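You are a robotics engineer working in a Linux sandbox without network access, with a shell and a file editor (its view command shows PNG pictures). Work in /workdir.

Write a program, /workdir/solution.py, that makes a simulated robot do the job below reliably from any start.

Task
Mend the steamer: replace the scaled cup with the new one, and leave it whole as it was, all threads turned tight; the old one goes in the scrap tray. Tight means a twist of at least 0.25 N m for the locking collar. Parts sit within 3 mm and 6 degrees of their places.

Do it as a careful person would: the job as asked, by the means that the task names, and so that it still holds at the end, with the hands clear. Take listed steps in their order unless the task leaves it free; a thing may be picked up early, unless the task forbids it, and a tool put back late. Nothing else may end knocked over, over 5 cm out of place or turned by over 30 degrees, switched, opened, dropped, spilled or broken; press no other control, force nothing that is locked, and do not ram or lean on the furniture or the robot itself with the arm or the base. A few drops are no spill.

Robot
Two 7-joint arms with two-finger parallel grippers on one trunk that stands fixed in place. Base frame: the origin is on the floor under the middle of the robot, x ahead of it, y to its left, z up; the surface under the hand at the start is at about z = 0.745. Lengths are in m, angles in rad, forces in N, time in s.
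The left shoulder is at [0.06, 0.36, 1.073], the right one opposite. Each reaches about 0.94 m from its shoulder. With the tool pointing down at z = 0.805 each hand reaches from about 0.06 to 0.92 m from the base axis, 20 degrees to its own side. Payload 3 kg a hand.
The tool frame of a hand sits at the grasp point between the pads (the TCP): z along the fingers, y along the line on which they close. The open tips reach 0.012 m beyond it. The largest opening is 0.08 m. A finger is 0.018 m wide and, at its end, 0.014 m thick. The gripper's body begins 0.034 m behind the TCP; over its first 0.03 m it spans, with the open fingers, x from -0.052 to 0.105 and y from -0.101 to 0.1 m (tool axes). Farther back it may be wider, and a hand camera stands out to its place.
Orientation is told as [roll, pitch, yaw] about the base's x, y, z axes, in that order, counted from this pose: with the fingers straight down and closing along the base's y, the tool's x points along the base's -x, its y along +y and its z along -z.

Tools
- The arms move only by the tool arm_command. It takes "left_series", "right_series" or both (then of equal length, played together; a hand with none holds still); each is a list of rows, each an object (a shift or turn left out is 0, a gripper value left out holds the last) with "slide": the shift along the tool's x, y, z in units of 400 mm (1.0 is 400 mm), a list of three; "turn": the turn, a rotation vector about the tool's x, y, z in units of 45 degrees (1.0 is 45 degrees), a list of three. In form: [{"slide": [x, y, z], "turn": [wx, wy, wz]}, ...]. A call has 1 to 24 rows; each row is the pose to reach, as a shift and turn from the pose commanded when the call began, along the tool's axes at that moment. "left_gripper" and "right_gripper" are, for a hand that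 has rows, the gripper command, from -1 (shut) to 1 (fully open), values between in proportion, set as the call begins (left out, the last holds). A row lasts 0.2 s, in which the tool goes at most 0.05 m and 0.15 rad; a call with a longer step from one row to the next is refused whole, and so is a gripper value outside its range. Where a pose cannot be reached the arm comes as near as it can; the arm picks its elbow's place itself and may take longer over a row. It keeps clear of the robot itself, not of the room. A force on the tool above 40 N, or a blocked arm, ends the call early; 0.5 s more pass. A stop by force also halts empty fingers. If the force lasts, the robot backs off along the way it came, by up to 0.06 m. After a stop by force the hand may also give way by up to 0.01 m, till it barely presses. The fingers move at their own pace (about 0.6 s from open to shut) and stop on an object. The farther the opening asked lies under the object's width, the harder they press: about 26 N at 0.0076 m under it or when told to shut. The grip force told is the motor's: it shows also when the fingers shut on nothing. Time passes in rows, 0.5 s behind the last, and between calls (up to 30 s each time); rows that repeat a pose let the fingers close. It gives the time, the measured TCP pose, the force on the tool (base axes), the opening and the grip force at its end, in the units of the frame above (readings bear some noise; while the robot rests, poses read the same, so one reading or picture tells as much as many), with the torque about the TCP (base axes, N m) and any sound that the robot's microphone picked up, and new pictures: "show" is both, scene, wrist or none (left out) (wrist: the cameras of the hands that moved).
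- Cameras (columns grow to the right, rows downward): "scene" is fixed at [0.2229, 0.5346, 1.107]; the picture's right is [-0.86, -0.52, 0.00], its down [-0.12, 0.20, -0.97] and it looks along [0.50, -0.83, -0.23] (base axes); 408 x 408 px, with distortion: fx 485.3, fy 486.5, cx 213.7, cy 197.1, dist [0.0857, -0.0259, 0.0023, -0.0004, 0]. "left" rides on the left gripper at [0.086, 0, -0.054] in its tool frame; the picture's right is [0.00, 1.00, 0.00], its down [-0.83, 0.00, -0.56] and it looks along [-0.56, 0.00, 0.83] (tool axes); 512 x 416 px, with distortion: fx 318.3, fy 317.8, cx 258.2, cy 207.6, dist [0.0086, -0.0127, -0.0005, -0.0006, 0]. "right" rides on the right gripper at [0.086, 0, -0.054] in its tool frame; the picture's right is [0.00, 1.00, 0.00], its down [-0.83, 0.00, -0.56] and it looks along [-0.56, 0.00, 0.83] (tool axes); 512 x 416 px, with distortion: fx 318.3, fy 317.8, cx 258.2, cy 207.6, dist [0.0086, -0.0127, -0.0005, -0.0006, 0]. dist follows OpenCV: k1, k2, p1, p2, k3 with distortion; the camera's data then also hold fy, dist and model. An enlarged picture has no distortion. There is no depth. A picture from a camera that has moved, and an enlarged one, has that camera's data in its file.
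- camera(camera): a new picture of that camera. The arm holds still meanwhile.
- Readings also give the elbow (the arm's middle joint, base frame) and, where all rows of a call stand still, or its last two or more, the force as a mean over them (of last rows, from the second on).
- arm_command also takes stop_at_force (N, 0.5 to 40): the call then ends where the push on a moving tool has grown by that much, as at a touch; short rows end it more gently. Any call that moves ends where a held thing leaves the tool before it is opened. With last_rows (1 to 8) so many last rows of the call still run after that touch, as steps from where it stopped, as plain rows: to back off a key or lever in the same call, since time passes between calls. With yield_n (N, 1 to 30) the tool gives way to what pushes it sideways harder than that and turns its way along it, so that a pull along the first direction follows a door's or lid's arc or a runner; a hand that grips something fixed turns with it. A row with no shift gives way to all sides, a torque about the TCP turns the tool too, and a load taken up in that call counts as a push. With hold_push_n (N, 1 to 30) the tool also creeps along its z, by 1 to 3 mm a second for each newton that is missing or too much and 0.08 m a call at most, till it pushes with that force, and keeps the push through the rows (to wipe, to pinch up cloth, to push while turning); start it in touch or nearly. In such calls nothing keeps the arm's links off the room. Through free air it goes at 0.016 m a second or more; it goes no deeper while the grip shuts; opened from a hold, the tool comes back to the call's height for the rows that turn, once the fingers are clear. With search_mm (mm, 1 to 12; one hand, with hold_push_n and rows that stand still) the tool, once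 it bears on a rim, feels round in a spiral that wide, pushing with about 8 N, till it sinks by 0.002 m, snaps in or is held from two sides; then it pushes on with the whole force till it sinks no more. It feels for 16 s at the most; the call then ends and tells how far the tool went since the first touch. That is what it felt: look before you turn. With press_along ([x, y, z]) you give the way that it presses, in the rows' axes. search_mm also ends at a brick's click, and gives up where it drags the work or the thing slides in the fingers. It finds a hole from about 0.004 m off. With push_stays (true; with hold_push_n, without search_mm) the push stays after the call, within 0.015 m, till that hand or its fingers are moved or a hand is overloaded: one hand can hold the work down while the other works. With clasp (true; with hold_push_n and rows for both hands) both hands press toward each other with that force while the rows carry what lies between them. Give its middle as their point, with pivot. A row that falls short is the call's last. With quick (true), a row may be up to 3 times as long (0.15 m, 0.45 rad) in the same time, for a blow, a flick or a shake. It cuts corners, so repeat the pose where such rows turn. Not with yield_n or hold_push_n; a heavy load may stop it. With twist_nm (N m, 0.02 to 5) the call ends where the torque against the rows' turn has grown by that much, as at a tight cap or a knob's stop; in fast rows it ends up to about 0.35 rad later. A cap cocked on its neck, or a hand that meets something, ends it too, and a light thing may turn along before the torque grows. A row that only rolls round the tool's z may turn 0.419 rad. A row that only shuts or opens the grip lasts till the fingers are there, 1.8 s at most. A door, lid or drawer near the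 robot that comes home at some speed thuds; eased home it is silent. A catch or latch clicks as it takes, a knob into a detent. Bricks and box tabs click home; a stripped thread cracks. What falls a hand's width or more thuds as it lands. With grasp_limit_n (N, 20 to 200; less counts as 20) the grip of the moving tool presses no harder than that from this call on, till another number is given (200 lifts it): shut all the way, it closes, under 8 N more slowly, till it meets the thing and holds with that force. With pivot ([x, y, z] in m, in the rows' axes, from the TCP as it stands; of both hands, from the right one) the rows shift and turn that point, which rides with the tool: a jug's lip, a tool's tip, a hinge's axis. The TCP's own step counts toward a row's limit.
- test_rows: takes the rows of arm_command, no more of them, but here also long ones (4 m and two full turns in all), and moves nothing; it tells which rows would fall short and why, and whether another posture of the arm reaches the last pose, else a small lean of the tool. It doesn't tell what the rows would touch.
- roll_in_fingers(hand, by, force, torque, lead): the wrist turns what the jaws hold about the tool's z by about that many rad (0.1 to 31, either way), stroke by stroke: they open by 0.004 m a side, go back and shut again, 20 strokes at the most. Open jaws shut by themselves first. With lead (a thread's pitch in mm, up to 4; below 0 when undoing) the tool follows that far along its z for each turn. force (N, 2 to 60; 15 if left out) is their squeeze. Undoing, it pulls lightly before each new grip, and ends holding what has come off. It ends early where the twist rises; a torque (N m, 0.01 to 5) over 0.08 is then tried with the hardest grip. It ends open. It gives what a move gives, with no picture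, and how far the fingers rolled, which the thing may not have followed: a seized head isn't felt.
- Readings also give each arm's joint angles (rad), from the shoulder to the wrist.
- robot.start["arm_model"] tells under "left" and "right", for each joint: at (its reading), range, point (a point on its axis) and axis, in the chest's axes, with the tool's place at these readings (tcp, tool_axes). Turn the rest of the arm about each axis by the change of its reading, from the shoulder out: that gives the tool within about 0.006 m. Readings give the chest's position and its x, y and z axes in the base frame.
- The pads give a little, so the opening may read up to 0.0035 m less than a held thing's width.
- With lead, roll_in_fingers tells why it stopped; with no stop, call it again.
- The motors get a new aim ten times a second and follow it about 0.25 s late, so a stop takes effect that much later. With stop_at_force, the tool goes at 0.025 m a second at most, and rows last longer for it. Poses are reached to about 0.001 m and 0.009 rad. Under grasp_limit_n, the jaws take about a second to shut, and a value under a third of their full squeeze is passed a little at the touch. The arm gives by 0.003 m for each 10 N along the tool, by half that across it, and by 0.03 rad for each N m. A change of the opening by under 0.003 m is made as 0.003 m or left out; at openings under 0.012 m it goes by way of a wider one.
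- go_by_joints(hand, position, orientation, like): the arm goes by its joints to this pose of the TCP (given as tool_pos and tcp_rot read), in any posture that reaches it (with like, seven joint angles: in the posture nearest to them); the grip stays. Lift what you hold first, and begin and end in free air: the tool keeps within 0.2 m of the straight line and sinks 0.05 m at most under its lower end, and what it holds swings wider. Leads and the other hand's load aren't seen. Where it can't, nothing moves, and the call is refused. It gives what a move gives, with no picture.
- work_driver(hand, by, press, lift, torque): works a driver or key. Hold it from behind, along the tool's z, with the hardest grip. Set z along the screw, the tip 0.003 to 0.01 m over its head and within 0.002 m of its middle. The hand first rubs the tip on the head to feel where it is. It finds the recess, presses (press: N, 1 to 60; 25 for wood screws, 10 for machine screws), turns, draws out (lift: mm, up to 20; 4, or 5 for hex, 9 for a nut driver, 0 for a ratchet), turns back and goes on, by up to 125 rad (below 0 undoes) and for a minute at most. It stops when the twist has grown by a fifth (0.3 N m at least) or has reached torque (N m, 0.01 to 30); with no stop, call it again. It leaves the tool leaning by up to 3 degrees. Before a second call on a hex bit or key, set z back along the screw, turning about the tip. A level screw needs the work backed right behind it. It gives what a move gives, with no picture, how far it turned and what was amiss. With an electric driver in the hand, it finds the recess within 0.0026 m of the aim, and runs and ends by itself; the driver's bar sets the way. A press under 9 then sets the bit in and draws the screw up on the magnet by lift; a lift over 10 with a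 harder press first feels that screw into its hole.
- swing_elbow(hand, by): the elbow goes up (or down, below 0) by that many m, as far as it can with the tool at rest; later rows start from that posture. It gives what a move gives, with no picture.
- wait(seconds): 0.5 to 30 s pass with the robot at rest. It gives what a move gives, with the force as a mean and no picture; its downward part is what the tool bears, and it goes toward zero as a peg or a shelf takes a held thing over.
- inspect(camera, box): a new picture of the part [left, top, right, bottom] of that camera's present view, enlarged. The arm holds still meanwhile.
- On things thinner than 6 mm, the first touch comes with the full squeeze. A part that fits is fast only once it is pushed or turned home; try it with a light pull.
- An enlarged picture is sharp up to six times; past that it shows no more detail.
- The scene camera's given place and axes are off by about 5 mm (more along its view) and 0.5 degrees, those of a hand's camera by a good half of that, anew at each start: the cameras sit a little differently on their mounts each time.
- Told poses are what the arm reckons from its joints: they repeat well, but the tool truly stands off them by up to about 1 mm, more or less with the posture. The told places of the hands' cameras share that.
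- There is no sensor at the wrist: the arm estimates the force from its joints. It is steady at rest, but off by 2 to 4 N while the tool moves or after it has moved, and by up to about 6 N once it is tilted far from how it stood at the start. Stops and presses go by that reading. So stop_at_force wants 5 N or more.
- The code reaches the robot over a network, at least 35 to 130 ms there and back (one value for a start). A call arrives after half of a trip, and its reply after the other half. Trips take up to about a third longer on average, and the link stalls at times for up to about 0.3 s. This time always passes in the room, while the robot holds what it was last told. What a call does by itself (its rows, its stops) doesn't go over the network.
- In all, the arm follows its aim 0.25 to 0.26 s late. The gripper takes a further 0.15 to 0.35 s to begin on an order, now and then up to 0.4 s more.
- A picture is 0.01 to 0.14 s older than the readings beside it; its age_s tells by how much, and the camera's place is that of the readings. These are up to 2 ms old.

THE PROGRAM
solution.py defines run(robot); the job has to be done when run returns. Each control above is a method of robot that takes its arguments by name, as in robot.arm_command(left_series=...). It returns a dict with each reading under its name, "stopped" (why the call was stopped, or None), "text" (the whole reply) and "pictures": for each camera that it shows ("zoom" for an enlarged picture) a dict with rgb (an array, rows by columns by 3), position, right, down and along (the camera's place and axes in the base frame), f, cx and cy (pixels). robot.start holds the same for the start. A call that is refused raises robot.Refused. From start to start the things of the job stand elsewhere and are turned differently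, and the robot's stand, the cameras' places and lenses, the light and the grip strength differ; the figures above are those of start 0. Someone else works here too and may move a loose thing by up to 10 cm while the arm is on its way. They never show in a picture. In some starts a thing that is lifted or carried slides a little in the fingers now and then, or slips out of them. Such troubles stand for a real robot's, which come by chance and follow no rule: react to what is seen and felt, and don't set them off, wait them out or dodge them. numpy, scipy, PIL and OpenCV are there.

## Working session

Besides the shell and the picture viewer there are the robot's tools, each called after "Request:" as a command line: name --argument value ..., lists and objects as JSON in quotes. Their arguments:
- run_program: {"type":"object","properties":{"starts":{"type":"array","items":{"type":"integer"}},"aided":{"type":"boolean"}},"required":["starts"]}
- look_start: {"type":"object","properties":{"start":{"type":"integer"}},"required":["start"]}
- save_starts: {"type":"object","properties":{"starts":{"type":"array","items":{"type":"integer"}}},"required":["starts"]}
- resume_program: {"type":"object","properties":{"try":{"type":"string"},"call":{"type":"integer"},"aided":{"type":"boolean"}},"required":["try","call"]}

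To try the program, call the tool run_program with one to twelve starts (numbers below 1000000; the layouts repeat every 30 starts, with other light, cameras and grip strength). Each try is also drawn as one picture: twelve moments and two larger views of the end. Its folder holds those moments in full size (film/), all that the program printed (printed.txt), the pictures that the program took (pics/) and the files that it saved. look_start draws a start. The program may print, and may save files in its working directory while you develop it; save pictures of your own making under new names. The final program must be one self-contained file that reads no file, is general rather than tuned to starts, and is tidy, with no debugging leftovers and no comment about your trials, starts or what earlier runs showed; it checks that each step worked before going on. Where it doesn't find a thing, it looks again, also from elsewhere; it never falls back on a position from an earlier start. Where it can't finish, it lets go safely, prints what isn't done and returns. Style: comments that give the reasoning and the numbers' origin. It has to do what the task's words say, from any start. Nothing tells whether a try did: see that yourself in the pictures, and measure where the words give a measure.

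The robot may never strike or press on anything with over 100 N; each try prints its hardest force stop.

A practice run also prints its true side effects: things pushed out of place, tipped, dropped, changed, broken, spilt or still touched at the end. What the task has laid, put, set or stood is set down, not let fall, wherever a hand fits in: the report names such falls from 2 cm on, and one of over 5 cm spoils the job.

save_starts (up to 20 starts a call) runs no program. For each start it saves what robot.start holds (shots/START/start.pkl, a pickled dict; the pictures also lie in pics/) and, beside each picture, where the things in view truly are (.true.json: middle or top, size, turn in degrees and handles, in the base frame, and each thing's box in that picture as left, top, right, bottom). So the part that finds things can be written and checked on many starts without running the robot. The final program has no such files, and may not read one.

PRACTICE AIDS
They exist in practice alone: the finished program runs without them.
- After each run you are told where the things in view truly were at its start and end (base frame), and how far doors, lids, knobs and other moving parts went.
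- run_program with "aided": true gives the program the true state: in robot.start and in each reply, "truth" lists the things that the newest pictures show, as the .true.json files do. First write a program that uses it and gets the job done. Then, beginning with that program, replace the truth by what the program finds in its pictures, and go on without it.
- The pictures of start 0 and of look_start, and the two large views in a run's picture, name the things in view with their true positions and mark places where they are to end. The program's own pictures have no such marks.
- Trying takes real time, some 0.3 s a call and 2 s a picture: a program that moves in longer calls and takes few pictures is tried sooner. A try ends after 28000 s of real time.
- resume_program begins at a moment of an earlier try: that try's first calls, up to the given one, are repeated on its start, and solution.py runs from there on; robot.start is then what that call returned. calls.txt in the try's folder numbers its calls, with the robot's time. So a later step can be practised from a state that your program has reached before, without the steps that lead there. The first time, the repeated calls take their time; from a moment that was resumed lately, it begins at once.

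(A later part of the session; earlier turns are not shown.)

View /workdir/dev/scene0.png

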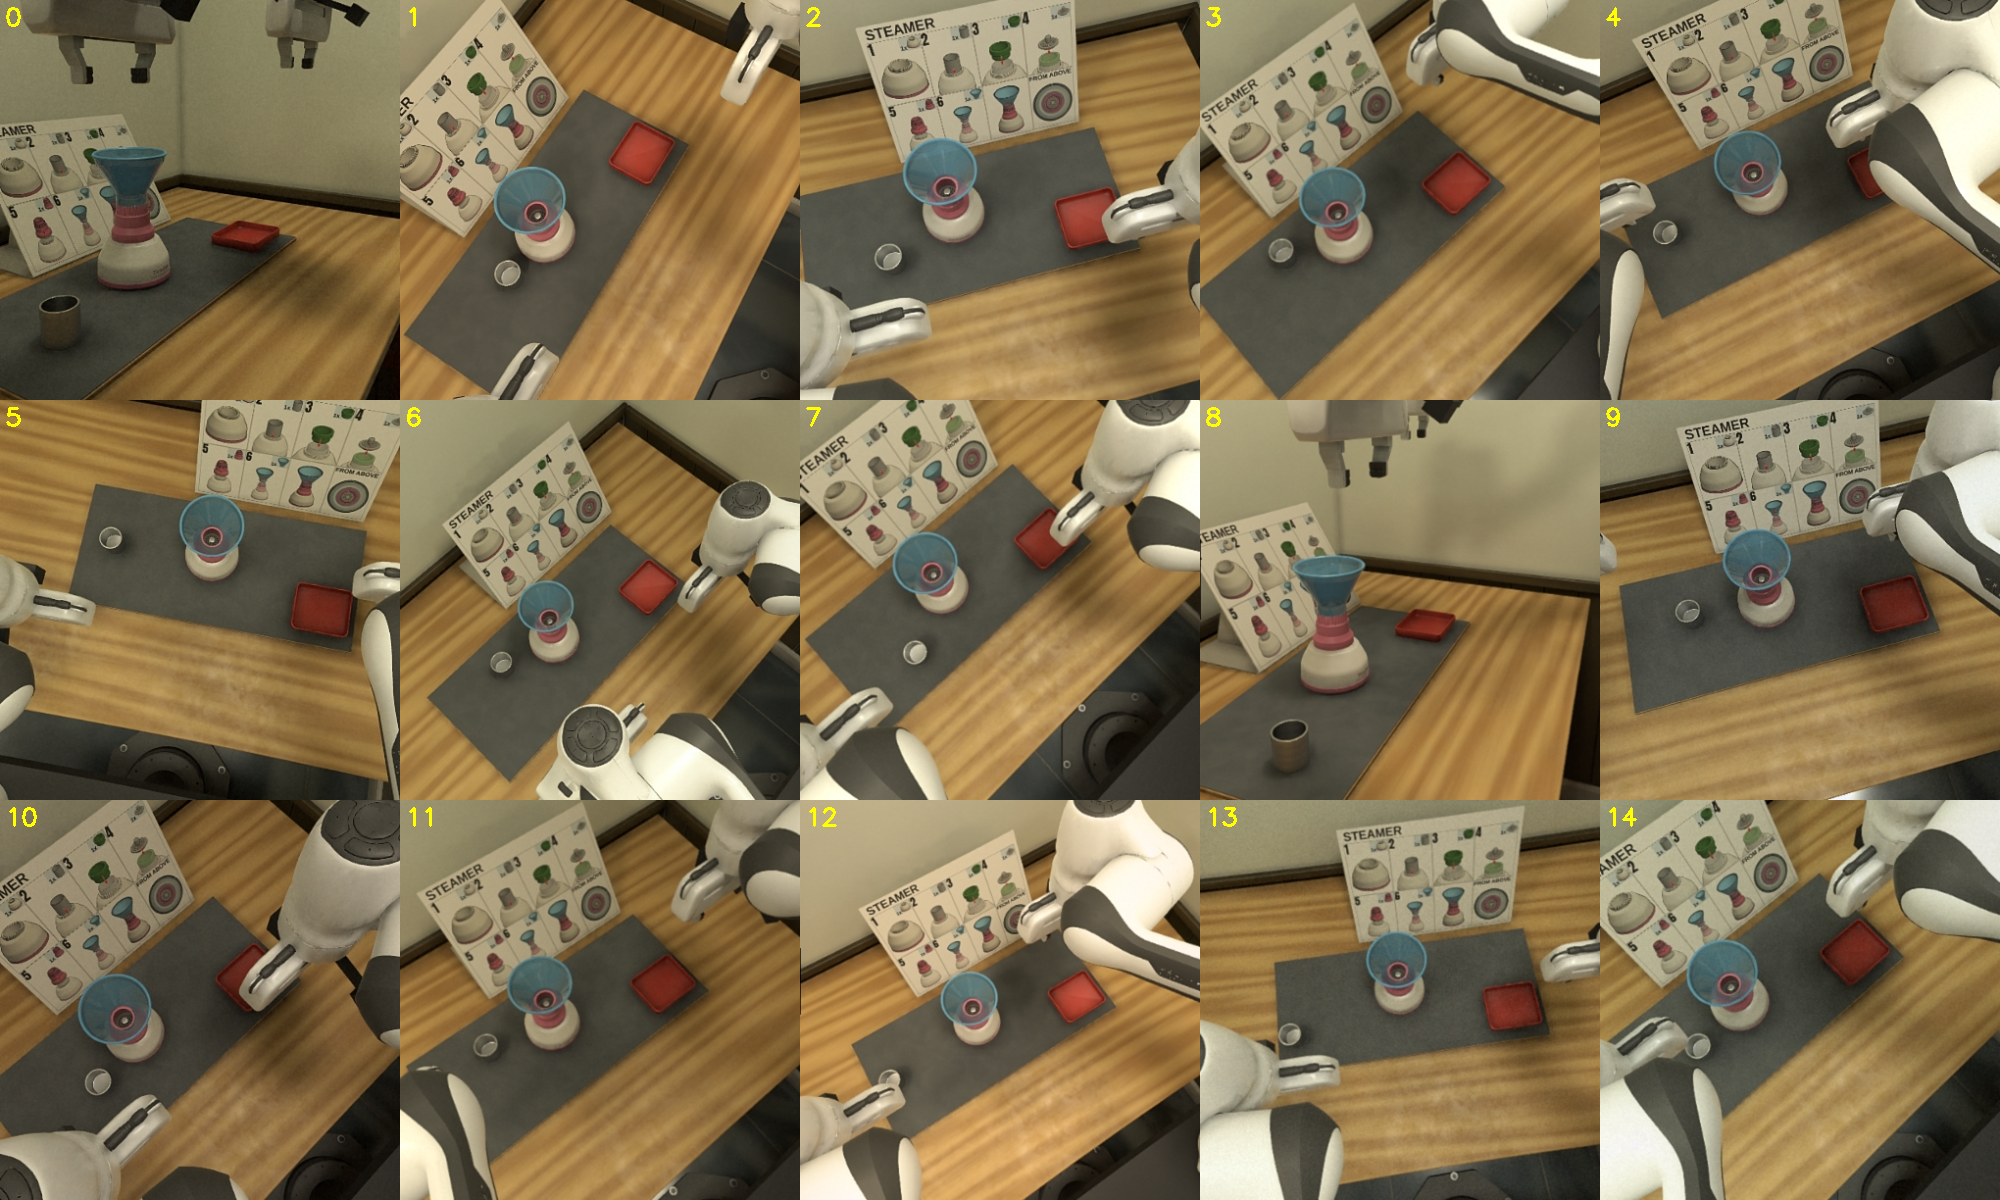

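View /workdir/dev/right0.png

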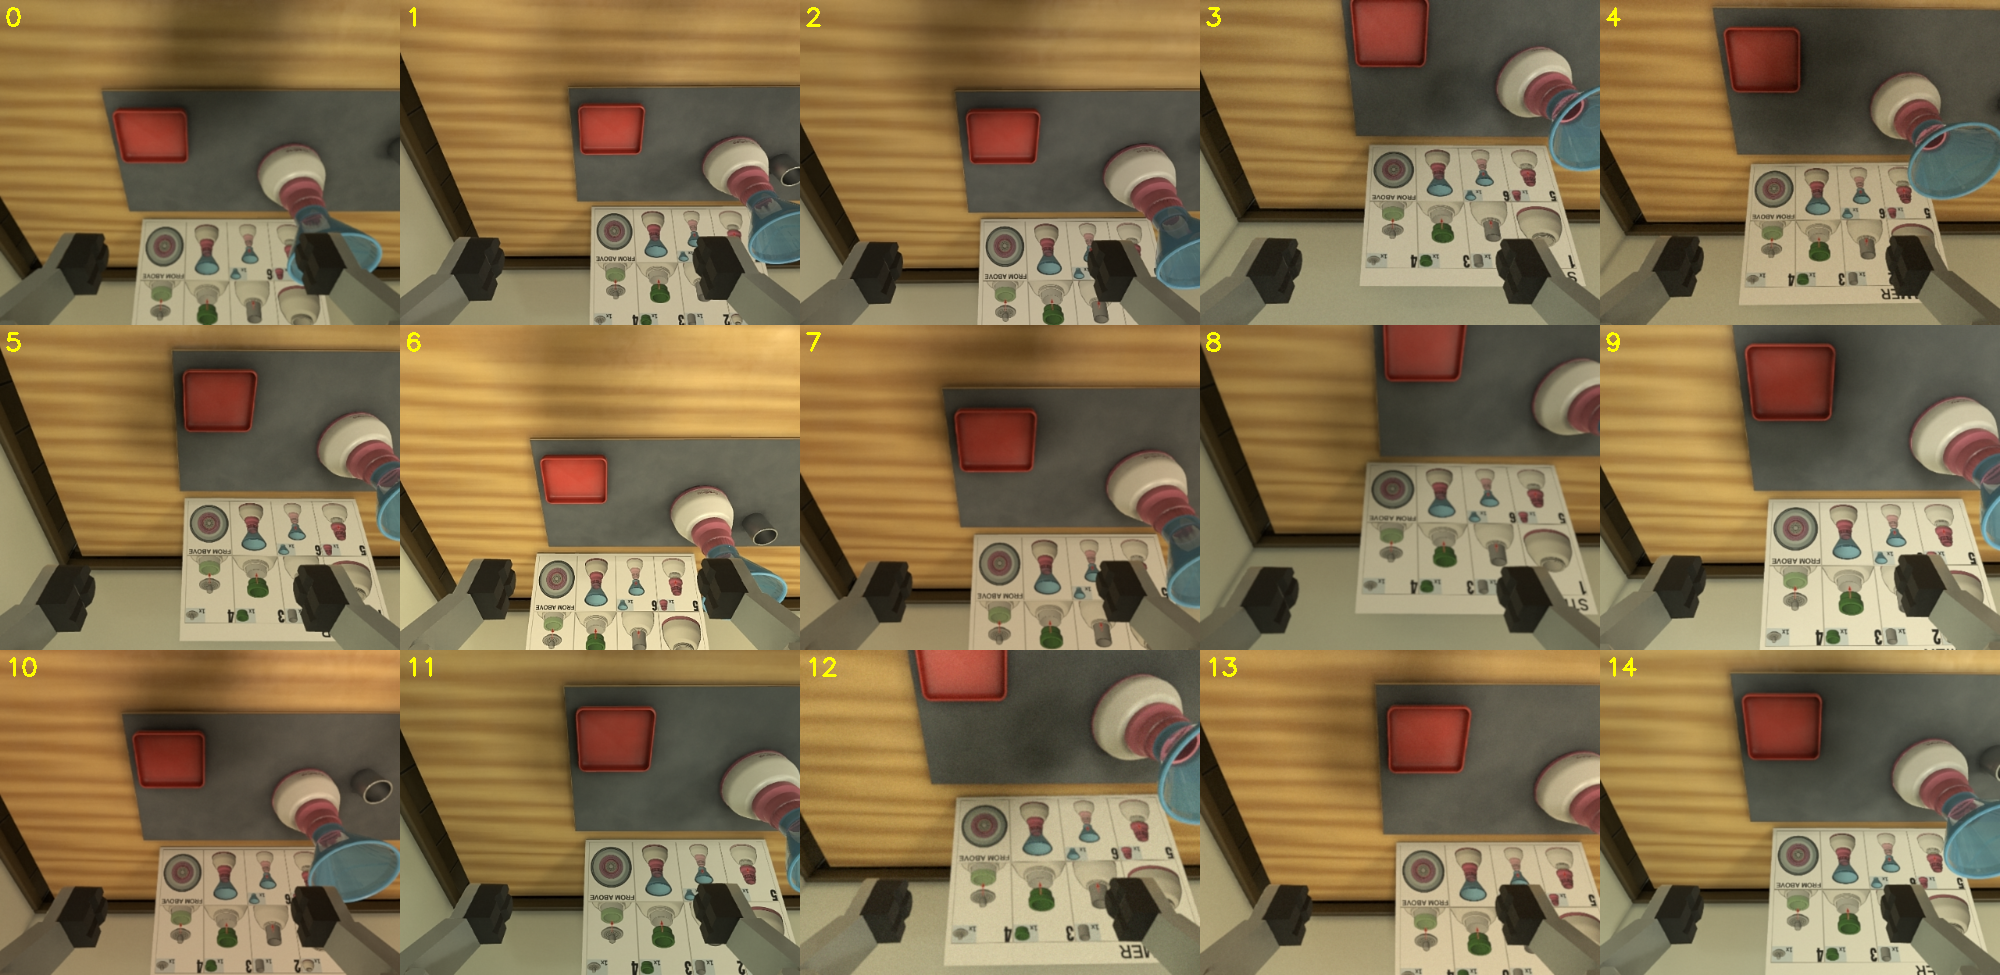

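View /workdir/dev/left0.png

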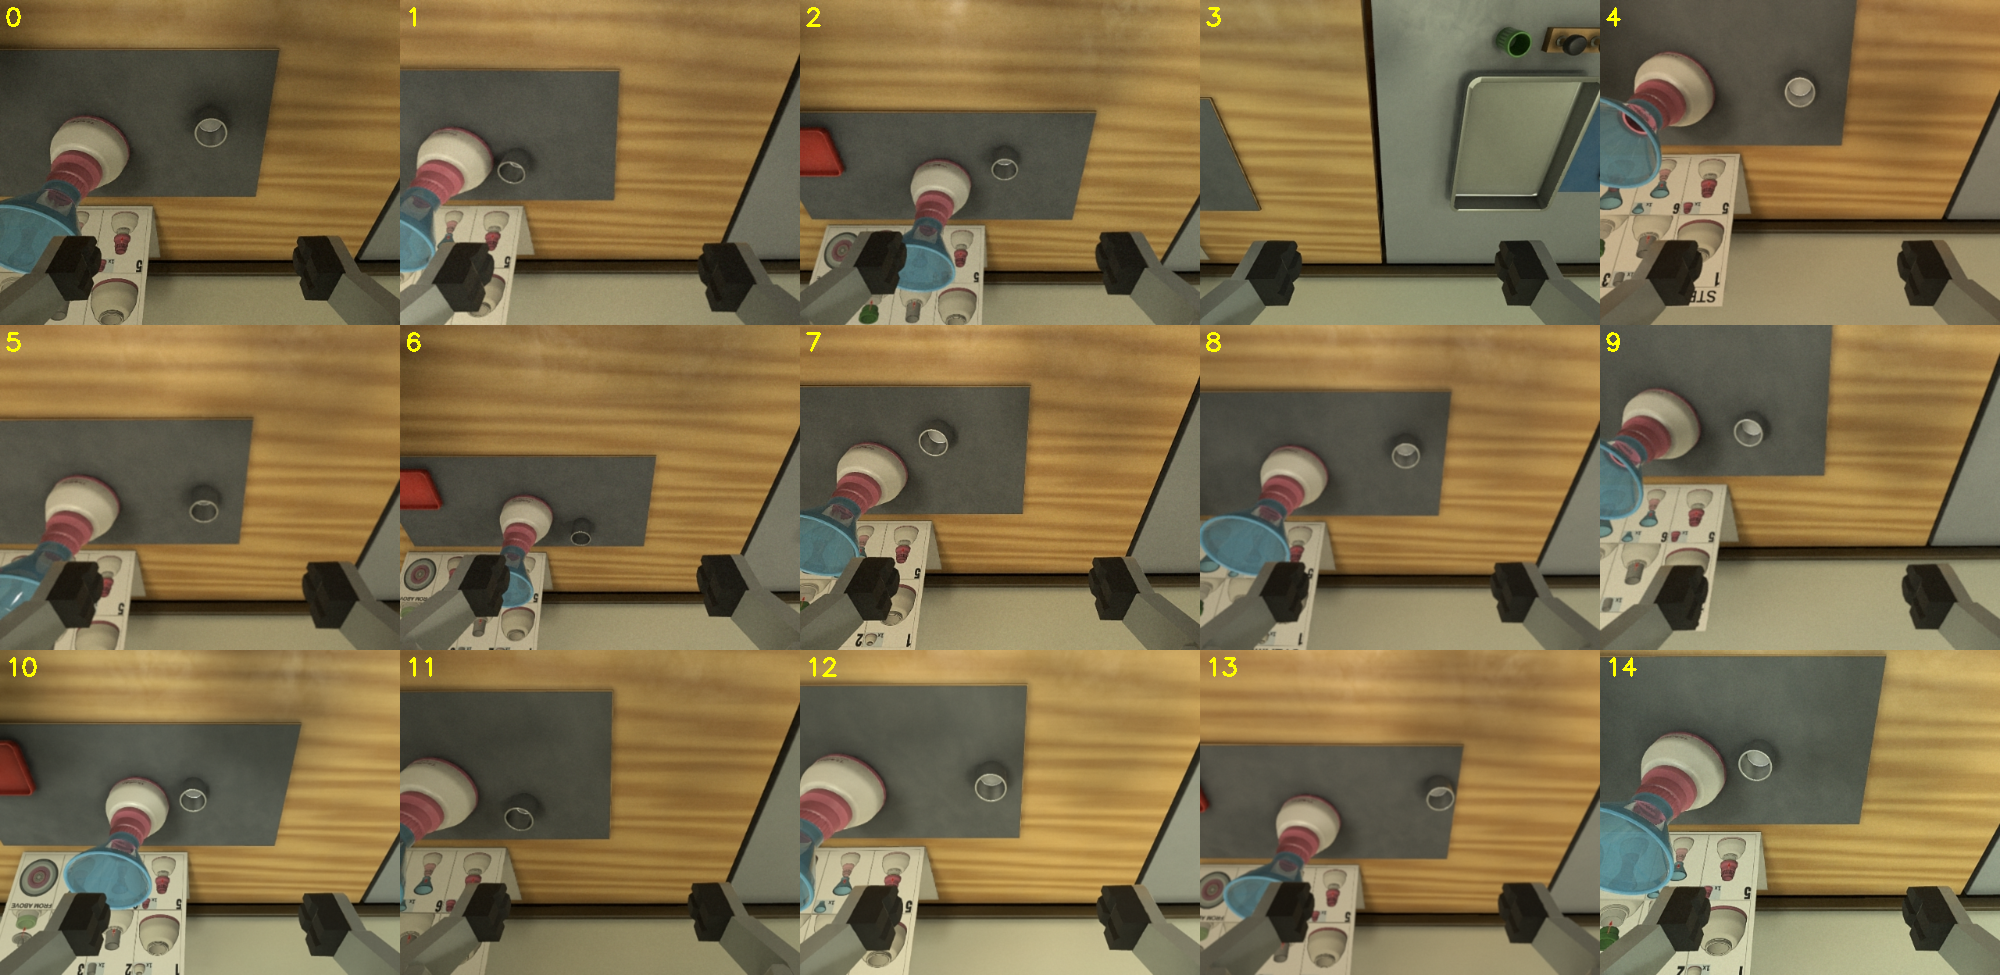

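```bash
cd /workdir; cat > dev/lib0.py <<'E'
import numpy as np, cv2, pickle, json
from scipy.spatial.transform import Rotation as Rot
R0=np.diag([-1.,1.,-1.])
def rpy2R(r): return Rot.from_euler('xyz',r).as_matrix()@R0
def R2rpy(R): return Rot.from_matrix(R@R0.T).as_euler('xyz')
def Rz(a): return Rot.from_rotvec([0,0,a]).as_matrix()
def Ry(a): return Rot.from_rotvec([0,a,0]).as_matrix()
def Rx(a): return Rot.from_rotvec([a,0,0]).as_matrix()
class B:
    def __init__(s,robot):
        s.r=robot; s.last=robot.start; s.n=0; s.shots=[]
    def pose(s,h): return np.array(s.last[h+'_tool_pos']), rpy2R(s.last[h+'_tcp_rot'])
    def call(s,name,**k):
        o=getattr(s.r,name)(**k)
        if 'left_tool_pos' in o: s.last=o
        return o
    def st(s,h,tag=''):
        o=s.last
        print(tag,'t',o['t'],h,o[h+'_tool_pos'],o[h+'_tcp_rot'],'F',o[h+'_force'],'T',o[h+'_torque'],'w',o[h+'_grip_width'],o[h+'_gripper_force'],'q',o[h+'_joint angles'],'stop',o['stopped'])
    def rows(s,h,p,R,step=0.04,astep=0.13,hold=0):
        p0,Ra=s.pose(h)
        d=Ra.T@(np.array(p)-p0); w=Rot.from_matrix(Ra.T@R).as_rotvec()
        n=max(1,int(np.ceil(max(np.linalg.norm(d)/step,np.linalg.norm(w)/astep))))
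        rr=[{'slide':(d*(i+1)/n/0.4).tolist(),'turn':(w*(i+1)/n/(np.pi/4)).tolist()} for i in range(n)]
        return rr+[rr[-1]]*hold
    def move(s,h,p,R=None,grip=None,step=0.04,astep=0.13,hold=0,**k):
        if R is None: R=s.pose(h)[1]
        while True:
            rr=s.rows(h,p,R,step,astep,hold)
            a={h+'_series':rr[:24]}
            if grip is not None: a[h+'_gripper']=grip
            o=s.call('arm_command',**a,**k)
            if len(rr)<=24 or o['stopped']: return o
    def grip(s,h,w,n=4,**k):
        return s.call('arm_command',**{h+'_series':[{}]*n,h+'_gripper':float(np.clip(w/0.04-1,-1,1))},**k)
    def shot(s,cam,tag,box=None):
        o=s.r.camera(camera=cam) if box is None else s.r.inspect(camera=cam,box=list(box))
        p=o['pictures'][cam if box is None else 'zoom']
        cv2.imwrite(f'x_{tag}.png',p['rgb'][:,:,::-1])
        pickle.dump({'pic':p,'truth':o.get('truth'),'last':{k:v for k,v in s.last.items() if k!='pictures'}},open(f'x_{tag}.pkl','wb'))
        return p
def look_pose(target,dist,pitch,yaw=0):
    """tool pose whose camera looks at target; pitch: view depression below horizontal"""
    R=Rz(yaw)@Ry(pitch-np.arctan2(0.8265,0.5631))@R0
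    al=R@np.array([-0.5631,0,0.8265]); c=np.array(target)-dist*al
    return c-R@np.array([0.086,0,-0.054]),R
def proj(p,X):
    d=np.atleast_2d(X)-p['position']; z=d@p['along']
    return np.c_[p['cx']+p['f']*(d@p['right'])/z, p['cy']+p.get('fy',p['f'])*(d@p['down'])/z]
E
cat > dev/mk.sh <<'E'
#!/bin/bash
cat /workdir/dev/lib0.py "$1" > /workdir/solution.py
E
chmod +x dev/mk.sh
cat > dev/e1.py <<'E'
def run(robot):
    b=B(robot)
    print(json.dumps(robot.start.get('truth')))
    S=np.array([0.66,0.01,0.754])
    # leaflet
    p,R=look_pose([0.90,-0.12,0.88],0.36,0.6)
    print(p)
    b.move('right',p,R); b.st('right')
    pic=b.shot('right','leaf')
    for i,box in enumerate([(60,60,260,230),(250,60,450,230),(60,190,260,360),(250,190,450,360)]):
        b.shot('right',f'leaf{i}',box)
    b.move('right',[0.45,-0.35,1.1],R0)
    p,R=look_pose(S+[0,0,0.12],0.33,0.3)
    b.move('left',[0.42,0.05,1.12],R0)
    b.move('left',p,R); b.st('left')
    pic=b.shot('left','side')
    b.shot('left','sidez',(180,80,340,340))
    b.shot('left','sidez2',(210,160,310,260))
    b.move('left',[0.45,0.05,1.12],R0)
    p,R=look_pose(S+[0,0,0.12],0.3,1.5)
    b.move('left',p,R); b.st('left')
    pic=b.shot('left','top')
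    b.shot('left','topz',(208,158,308,258))
    b.move('left',[0.3,0.65,1.2],Rz(0.5)@R0); b.st('left')
    o=robot.camera(camera='left'); print(json.dumps(o.get('truth'))); print(o['text'])
    b.shot('left','table')
E
dev/mk.sh dev/e1.py
```

```text
(no output)
```

Request:
run_program --starts '[12]' --aided true

```text
start 12: the program ran to its end; ended at 18 s after 19 calls; force stops 0; side effects: none; picture: runs/004_start12/film.png
truly, at the start (base frame, m): new cup middle [0.635, 0.272, 0.781], turned -37.0 degrees; vent lid middle [0.66, 0.01, 0.872], turned -90.0 degrees; locking collar middle [0.66, 0.01, 0.866], turned -90.0 degrees; face hood middle [0.66, 0.01, 0.935], turned -90.0 degrees; scrap top [0.575, -0.265, 0.758], turned -90.0 degrees; scrap tray middle [0.575, -0.265, 0.765], turned -90.0 degrees; steamer base middle [0.66, 0.01, 0.796], turned -90.0 degrees; leaflet middle [0.915, -0.09, 0.878], turned -89.0 degrees; grey work board middle [0.64, -0.01, 0.749], turned -90.0 degrees
truly, at the end (base frame, m): new cup middle [0.635, 0.272, 0.781], turned -37.0 degrees; vent lid middle [0.66, 0.01, 0.872], turned -90.0 degrees; locking collar middle [0.66, 0.01, 0.866], turned -90.0 degrees; face hood middle [0.66, 0.01, 0.935], turned -90.0 degrees; scrap top [0.575, -0.265, 0.758], turned -90.0 degrees; scrap tray middle [0.575, -0.265, 0.765], turned -90.0 degrees
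 [0.859, 0.886]}, {"name": "locking collar", "centre": [0.66, 0.01, 0.866], "size": [0.074, 0.074, 0.073], "yaw": -90.0, "tilt": 0, "foot_top_z": [0.829, 0.902]}, {"name": "face hood", "centre": [0.66, 0.01, 0.935], "size": [0.124, 0.124, 0.089], "yaw": -90.0, "tilt": 0, "foot_top_z": [0.89, 0.979]}, {"name": "scrap", "top": [0.575, -0.265, 0.758], "size": [0.124, 0.104], "yaw": -90.0}, {"name": "scrap tray", "centre": [0.575, -0.265, 0.765], "size": [0.13, 0.11, 0.022], "yaw": -90.0, "tilt": 0, "foot_top_z": [0.754, 0.776]}, {"name": "steamer base", "centre": [0.66, 0.01, 0.796], "size": [0.128, 0.128, 0.085], "yaw": -90.0, "tilt": 0, "foot_top_z": [0.754, 0.839]}, {"name": "leaflet", "centre": [0.915, -0.09, 0.878], "size": [0.42, 0.193, 0.265], "yaw": -89.0, "tilt": 0, "foot_top_z": [0.745, 1.01]}, {"name": "grey work board", "centre": [0.64, -0.01, 0.749], "size": [0.68, 0.3, 0.009], "yaw": -90.0, "tilt": 0, "foot_top_z": [0.745, 0.754]}]
[ 0.70261136 -0.12        1.06431517]
 t 1.4 right [0.7022, -0.1204, 1.0649] [0.0, -0.368, 0.0] F [-2.7, 0.5, 1.1] T [-0.06, -0.27, 0.12] w 0.08 0.0 q [0.288, 0.265, 0.096, 1.845, -0.246, 0.702, 0.539] stop None
 t 7.8 left [0.4457, 0.0092, 0.9829] [-0.007, -0.677, 0.007] F [1.2, 0.4, 0.7] T [0.04, -0.31, -0.03] w 0.08 0.1 q [-0.295, -0.113, 1.052, 2.494, -1.094, 0.403, 1.751] stop None
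 t 12.0 left [0.6487, 0.0178, 1.0881] [0.004, 0.445, 0.007] F [-1.3, -1.7, 0.8] T [0.37, 0.07, 0.01] w 0.08 0.2 q [0.302, 0.925, 0.421, 0.621, -0.084, 2.012, 0.613] stop None
 t 17.4 left [0.3014, 0.6503, 1.1989] [-0.002, 0.005, 0.494] F [-1.5, -0.9, 0.5] T [0.17, -0.18, 0.05] w 0.08 0.0 q [-0.51, -0.599, -0.279, 2.292, -0.157, 1.438, -0.227] stop None
[{"name": "new cup", "centre": [0.635, 0.272, 0.781], "size": [0.052, 0.052, 0.054], "yaw": -37.0, "tilt": 0, "foot_top_z": [0.754, 0.808]}, {"name": "vent lid", "centre": [0.66, 0.01, 0.872], "size": [0.05, 0.05, 0.027], "yaw": -90.0, "tilt": 0, "foot_top_z": [0.859, 0.886]}, {"name": "locking collar", "centre": [0.66, 0.01, 0.866], "size": [0.074, 0.074, 0.073], "yaw": -90.0, "tilt": 0, "foot_top_z": [0.829, 0.902]}, {"name": "face hood", "centre": [0.66, 0.01, 0.935], "size": [0.124, 0.124, 0.089], "yaw": -90.0, "tilt": 0, "foot_top_z": [0.89, 0.979]}, {"name": "scrap", "top": [0.575, -0.265, 0.758], "size": [0.124, 0.104], "yaw": -90.0}, {"name": "scrap tray", "centre": [0.575, -0.265, 0.765], "size": [0.13, 0.11, 0.022], "yaw": -90.0, "tilt": 0, "foot_top_z": [0.754, 0.776]}]
taken
```

```bash
cd /workdir; ls -la runs/004_start12 runs/004_start12/*/; cat runs/004_start12/calls.txt; python3 -c "
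import cv2,glob
for f in sorted(glob.glob('runs/004_start12/**/x_*.png',recursive=True)): print(f,cv2.imread(f).shape)"
```

```text
runs/004_start12:
total 11056
drwxr-xr-x 4 agent agent   4096 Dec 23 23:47 .
drwxr-xr-x 4 agent agent   4096 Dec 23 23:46 ..
-rw-r--r-- 1 agent agent    343 Jan  1  1970 calls.txt
drwxr-xr-x 2 agent agent   4096 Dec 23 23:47 film
-rw-r--r-- 1 agent agent 865148 Jan  1  1970 film.png
drwxr-xr-x 2 agent agent   4096 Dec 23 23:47 pics
-rw-r--r-- 1 agent agent   2760 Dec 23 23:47 printed.txt
-rw-r--r-- 1 agent agent   3669 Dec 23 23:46 solution.py
-rw-r--r-- 1 agent agent 643668 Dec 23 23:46 x_leaf.pkl
-rw-r--r-- 1 agent agent 341589 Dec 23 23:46 x_leaf.png
-rw-r--r-- 1 agent agent 643560 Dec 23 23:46 x_leaf0.pkl
-rw-r--r-- 1 agent agent 348886 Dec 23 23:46 x_leaf0.png
-rw-r--r-- 1 agent agent 643560 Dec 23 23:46 x_leaf1.pkl
-rw-r--r-- 1 agent agent 338034 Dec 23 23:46 x_leaf1.png
-rw-r--r-- 1 agent agent 643560 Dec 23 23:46 x_leaf2.pkl
-rw-r--r-- 1 agent agent 328698 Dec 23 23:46 x_leaf2.png
-rw-r--r-- 1 agent agent 643560 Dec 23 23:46 x_leaf3.pkl
-rw-r--r-- 1 agent agent 335436 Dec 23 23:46 x_leaf3.png
-rw-r--r-- 1 agent agent 643436 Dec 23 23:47 x_side.pkl
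-rw-r--r-- 1 agent agent 256208 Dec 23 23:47 x_side.png
-rw-r--r-- 1 agent agent 643328 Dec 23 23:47 x_sidez.pkl
-rw-r--r-- 1 agent agent 275655 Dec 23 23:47 x_sidez.png
-rw-r--r-- 1 agent agent 643328 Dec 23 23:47 x_sidez2.pkl
-rw-r--r-- 1 agent agent 272166 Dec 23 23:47 x_sidez2.png
-rw-r--r-- 1 agent agent 642917 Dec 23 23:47 x_table.pkl
-rw-r--r-- 1 agent agent 283133 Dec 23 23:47 x_table.png
-rw-r--r-- 1 agent agent 643945 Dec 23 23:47 x_top.pkl
-rw-r--r-- 1 agent agent 255385 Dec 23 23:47 x_top.png
-rw-r--r-- 1 agent agent 643837 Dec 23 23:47 x_topz.pkl
-rw-r--r-- 1 agent agent 245804 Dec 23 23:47 x_topz.png

runs/004_start12/film/:
total 2220
drwxr-xr-x 2 agent agent   4096 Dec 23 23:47 .
drwxr-xr-x 4 agent agent   4096 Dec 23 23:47 ..
-rw-r--r-- 1 agent agent 197809 Jan  1  1970 00_0s.png
-rw-r--r-- 1 agent agent 197809 Jan  1  1970 01_0s.png
-rw-r--r-- 1 agent agent 186773 Jan  1  1970 02_6s.png
-rw-r--r-- 1 agent agent 186773 Jan  1  1970 03_6s.png
-rw-r--r-- 1 agent agent 186773 Jan  1  1970 04_6s.png
-rw-r--r-- 1 agent agent 175347 Jan  1  1970 05_12s.png
-rw-r--r-- 1 agent agent 175347 Jan  1  1970 06_12s.png
-rw-r--r-- 1 agent agent 183186 Jan  1  1970 07_17s.png
-rw-r--r-- 1 agent agent 183186 Jan  1  1970 08_17s.png
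-rw-r--r-- 1 agent agent 183186 Jan  1  1970 09_17s.png
-rw-r--r-- 1 agent agent 194192 Jan  1  1970 10_18s.png
-rw-r--r-- 1 agent agent 194192 Jan  1  1970 11_18s.png

runs/004_start12/pics/:
total 4344
drwxr-xr-x 2 agent agent   4096 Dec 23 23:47 .
drwxr-xr-x 4 agent agent   4096 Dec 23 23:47 ..
-rw-r--r-- 1 agent agent    276 Jan  1  1970 000_left.json
-rw-r--r-- 1 agent agent 252405 Jan  1  1970 000_left.png
-rw-r--r-- 1 agent agent    274 Jan  1  1970 000_right.json
-rw-r--r-- 1 agent agent 335131 Jan  1  1970 000_right.png
-rw-r--r-- 1 agent agent    277 Jan  1  1970 000_scene.json
-rw-r--r-- 1 agent agent 220698 Jan  1  1970 000_scene.png
-rw-r--r-- 1 agent agent    273 Jan  1  1970 002_right.json
-rw-r--r-- 1 agent agent 335181 Jan  1  1970 002_right.png
-rw-r--r-- 1 agent agent    195 Jan  1  1970 003_zoom.json
-rw-r--r-- 1 agent agent 339708 Jan  1  1970 003_zoom.png
-rw-r--r-- 1 agent agent    195 Jan  1  1970 004_zoom.json
-rw-r--r-- 1 agent agent 333474 Jan  1  1970 004_zoom.png
-rw-r--r-- 1 agent agent    194 Jan  1  1970 005_zoom.json
-rw-r--r-- 1 agent agent 328065 Jan  1  1970 005_zoom.png
-rw-r--r-- 1 agent agent    195 Jan  1  1970 006_zoom.json
-rw-r--r-- 1 agent agent 331758 Jan  1  1970 006_zoom.png
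-rw-r--r-- 1 agent agent    276 Jan  1  1970 011_left.json
-rw-r--r-- 1 agent agent 259214 Jan  1  1970 011_left.png
-rw-r--r-- 1 agent agent    194 Jan  1  1970 012_zoom.json
-rw-r--r-- 1 agent agent 270100 Jan  1  1970 012_zoom.png
-rw-r--r-- 1 agent agent    196 Jan  1  1970 013_zoom.json
-rw-r--r-- 1 agent agent 256601 Jan  1  1970 013_zoom.png
-rw-r--r-- 1 agent agent    275 Jan  1  1970 017_left.json
-rw-r--r-- 1 agent agent 260912 Jan  1  1970 017_left.png
-rw-r--r-- 1 agent agent    196 Jan  1  1970 018_zoom.json
-rw-r--r-- 1 agent agent 259591 Jan  1  1970 018_zoom.png
-rw-r--r-- 1 agent agent    278 Jan  1  1970 021_left.json
-rw-r--r-- 1 agent agent 286917 Jan  1  1970 021_left.png
-rw-r--r-- 1 agent agent    276 Jan  1  1970 022_left.json
-rw-r--r-- 1 agent agent 284057 Jan  1  1970 022_left.png
1 1.4 s arm_command
2 1.4 s camera
3 1.5 s inspect
4 1.6 s inspect
5 1.6 s inspect
6 1.7 s inspect
7 4.1 s arm_command
8 6.0 s arm_command
9 7.8 s arm_command
10 7.8 s camera
11 7.9 s inspect
12 8.0 s inspect
13 9.9 s arm_command
14 12.0 s arm_command
15 12.0 s camera
16 12.1 s inspect
17 17.4 s arm_command
18 17.5 s camera
19 17.6 s camera
runs/004_start12/x_leaf.png (416, 512, 3)
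runs/004_start12/x_leaf0.png (416, 512, 3)
runs/004_start12/x_leaf1.png (416, 512, 3)
runs/004_start12/x_leaf2.png (416, 512, 3)
runs/004_start12/x_leaf3.png (416, 512, 3)
runs/004_start12/x_side.png (416, 512, 3)
runs/004_start12/x_sidez.png (416, 512, 3)
runs/004_start12/x_sidez2.png (416, 512, 3)
runs/004_start12/x_table.png (416, 512, 3)
runs/004_start12/x_top.png (416, 512, 3)
runs/004_start12/x_topz.png (416, 512, 3)
```

```bash
cd /workdir; cat > dev/mont.py <<'E'
import sys,cv2,numpy as np
# mont.py out cols files... ; a file name ending in @r is turned by 180 degrees
out,cols=sys.argv[1],int(sys.argv[2]); ims=[]
for f in sys.argv[3:]:
    r=f.endswith('@r'); f=f[:-2] if r else f
    im=cv2.imread(f); im=cv2.resize(im,(512,416))
    if r: im=im[::-1,::-1].copy()
    cv2.putText(im,f.split('/')[-1][:-4],(4,14),0,0.5,(0,255,255),1); ims.append(im)
while len(ims)%cols: ims.append(np.zeros_like(ims[0]))
cv2.imwrite(out,np.vstack([np.hstack(ims[i:i+cols]) for i in range(0,len(ims),cols)]))
E
d=runs/004_start12; python3 dev/mont.py dev/m.png 2 $d/x_leaf3.png@r $d/x_leaf2.png@r $d/x_leaf1.png@r $d/x_leaf0.png@r;  python3 dev/mont.py dev/m2.png 3 $d/x_side.png@r $d/x_sidez.png@r $d/x_sidez2.png@r $d/x_top.png@r $d/x_topz.png@r $d/x_table.png@r
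```

```text
(no output)
```

View /workdir/dev/m.png

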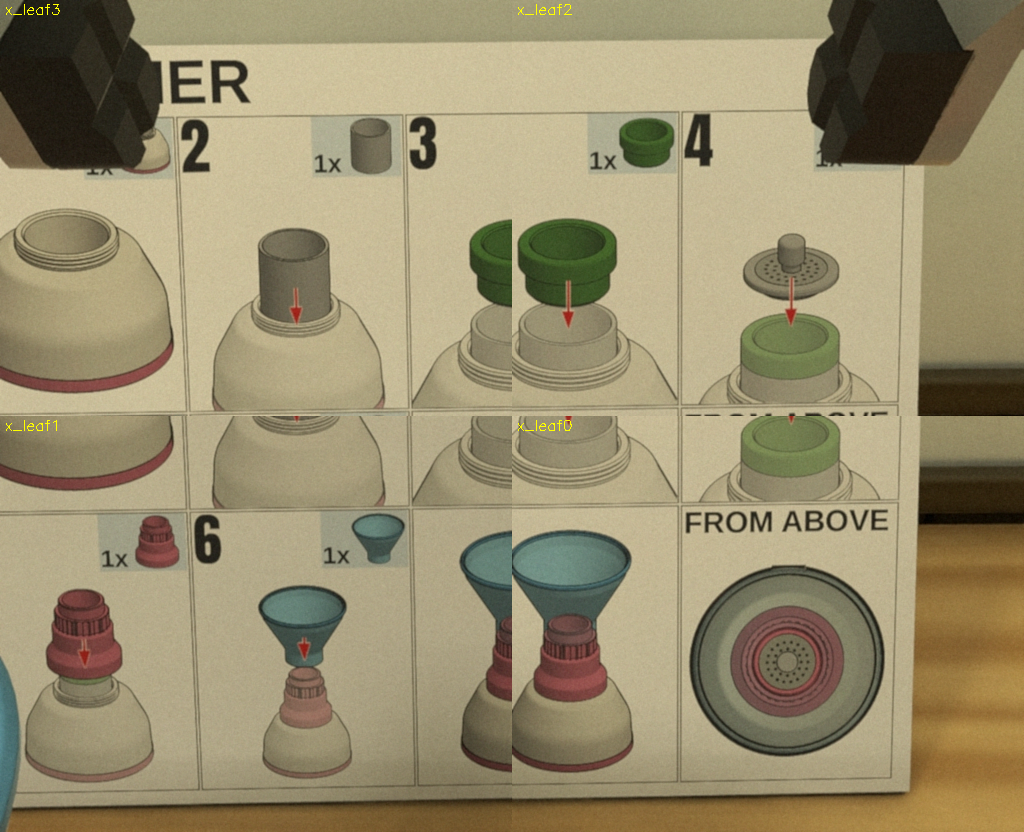

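View /workdir/dev/m2.png

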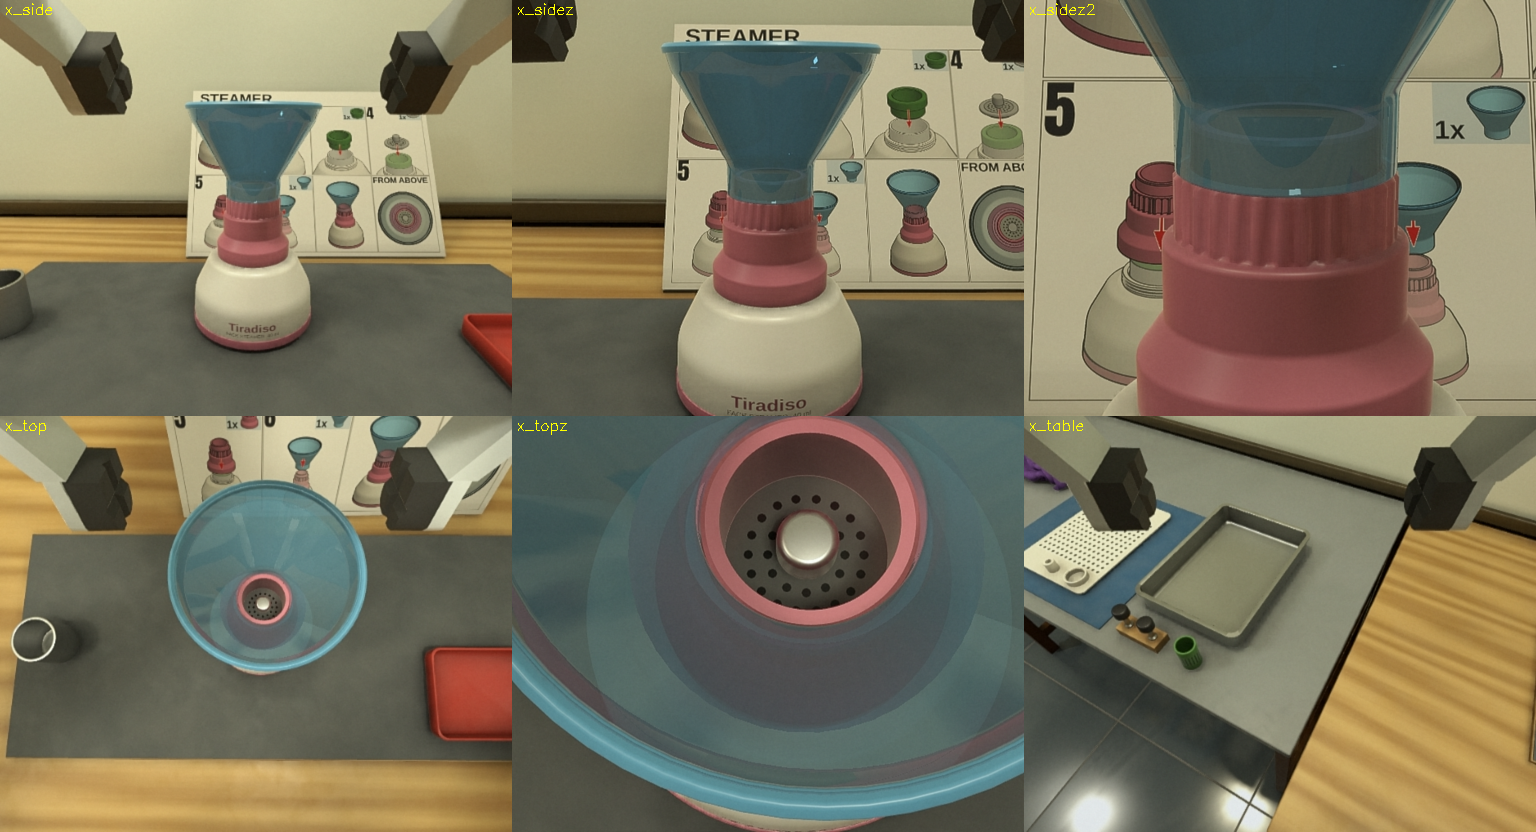

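```bash
cd /workdir; cat > dev/prof.py <<'E'
import sys,pickle,cv2,numpy as np
def load(f): return pickle.load(open(f,'rb'))['pic']
def proj(p,X):
    d=np.atleast_2d(X)-p['position']; z=d@p['along']
    return np.c_[p['cx']+p['f']*(d@p['right'])/z, p['cy']+p.get('fy',p['f'])*(d@p['down'])/z]
def ray(p,u,v):
    d=p['along']+(u-p['cx'])/p['f']*p['right']+(v-p['cy'])/p.get('fy',p['f'])*p['down']; return d/np.linalg.norm(d)
def rz(p,u,v,c):
    """closest approach of the ray to a vertical axis at c: signed radius and z"""
    d=ray(p,u,v); o=p['position']; e=d[:2]; t=((np.array(c)-o[:2])@e)/(e@e); X=o+t*d
    w=X[:2]-c; return np.sign(e[0]*w[1]-e[1]*w[0])*np.linalg.norm(w),X[2]
def grid(f,c,out,zs,rs,k=2):
    p=load(f); im=cv2.resize(p['rgb'][:,:,::-1],None,fx=k,fy=k,interpolation=cv2.INTER_CUBIC)
    e=np.array(c)-p['position'][:2]; e/=np.linalg.norm(e); n=np.array([-e[1],e[0]])
    P=lambda r,z: tuple(((proj(p,[*(c+r*n),z])[0]+0.5)*k-0.5).round().astype(int))
    ov=im.copy()
    for z in zs:
        cv2.line(ov,P(rs[0],z),P(rs[-1],z),(0,255,0),1); cv2.putText(ov,'%.3f'%z,P(rs[0],z),0,0.4,(0,255,255),1)
    for r in rs:
        cv2.line(ov,P(r,zs[0]),P(r,zs[-1]),(0,255,0),1)
    im=cv2.addWeighted(im,0.55,ov,0.45,0)
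    cv2.imwrite(out,im[::-1,::-1] if False else im)
if __name__=='__main__':
    d='runs/004_start12/'
    p=load(d+'x_sidez.pkl'); print({k:v for k,v in p.items() if k!='rgb'})
    c=np.array([0.66,0.01])
    def fl(p,u,v): return rz(p,511-u,415-v,c)
    for name,pts in [('x_sidez',[(151,47),(368,47),(156,56),(363,56),(215,168),(301,170),(216,197),(301,199),(211,226),(306,226),(210,255),(307,257),(202,268),(315,268),(201,290),(314,290),(190,288),(326,288),(166,360),(350,360),(165,385),(351,385)]),
                     ('x_sidez2',[(148,88),(377,92),(152,170),(371,172),(148,178),(374,178),(150,235),(373,235),(138,245),(383,245),(139,315),(381,318),(113,355),(409,357),(108,0),(420,0)])]:
        p=load(d+name+'.pkl')
        for u,v in pts: print(name,u,v,np.round(fl(p,u,v),4))
E
python3 dev/prof.py
```

```text
{'position': array([0.3447, 0.0084, 0.9707]), 'right': array([-0.0023,  1.    , -0.0045]), 'down': array([0.2932, 0.005 , 0.956 ]), 'along': array([ 9.561e-01,  8.000e-04, -2.932e-01]), 'f': 509.0, 'cx': 252.9, 'cy': 203.9, 'age_s': 0.046}
x_sidez 151 47 [0.0611 0.9748]
x_sidez 368 47 [-0.0643  0.9753]
x_sidez 156 56 [0.0585 0.9699]
x_sidez 363 56 [-0.0619  0.9704]
x_sidez 215 168 [0.0259 0.9028]
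x_sidez 301 170 [-0.0282  0.9018]
x_sidez 216 197 [0.0257 0.884 ]
x_sidez 301 199 [-0.0288  0.883 ]
x_sidez 211 226 [0.0293 0.8646]
x_sidez 306 226 [-0.0325  0.8651]
x_sidez 210 255 [0.0304 0.8445]
x_sidez 307 257 [-0.0339  0.8436]
x_sidez 202 268 [0.0359 0.8357]
x_sidez 315 268 [-0.0394  0.8363]
x_sidez 201 290 [0.037  0.8199]
x_sidez 314 290 [-0.0393  0.8204]
x_sidez 190 288 [0.0442 0.8222]
x_sidez 326 288 [-0.0472  0.8229]
x_sidez 166 360 [0.0624 0.7711]
x_sidez 350 360 [-0.0658  0.7724]
x_sidez 165 385 [0.064  0.7516]
x_sidez 351 385 [-0.0676  0.753 ]
x_sidez2 148 88 [0.0265 0.9069]
x_sidez2 377 92 [-0.0287  0.9062]
x_sidez2 152 170 [0.026  0.8864]
x_sidez2 371 172 [-0.0278  0.8862]
x_sidez2 148 178 [0.027  0.8845]
x_sidez2 374 178 [-0.0286  0.8848]
x_sidez2 150 235 [0.0268 0.8698]
x_sidez2 373 235 [-0.0288  0.8701]
x_sidez2 138 245 [0.0298 0.8673]
x_sidez2 383 245 [-0.0314  0.8676]
x_sidez2 139 315 [0.03   0.8487]
x_sidez2 381 318 [-0.0315  0.8482]
x_sidez2 113 355 [0.0368 0.8384]
x_sidez2 409 357 [-0.0389  0.8383]
x_sidez2 108 0 [0.0355 0.9281]
x_sidez2 420 0 [-0.0381  0.9285]
```

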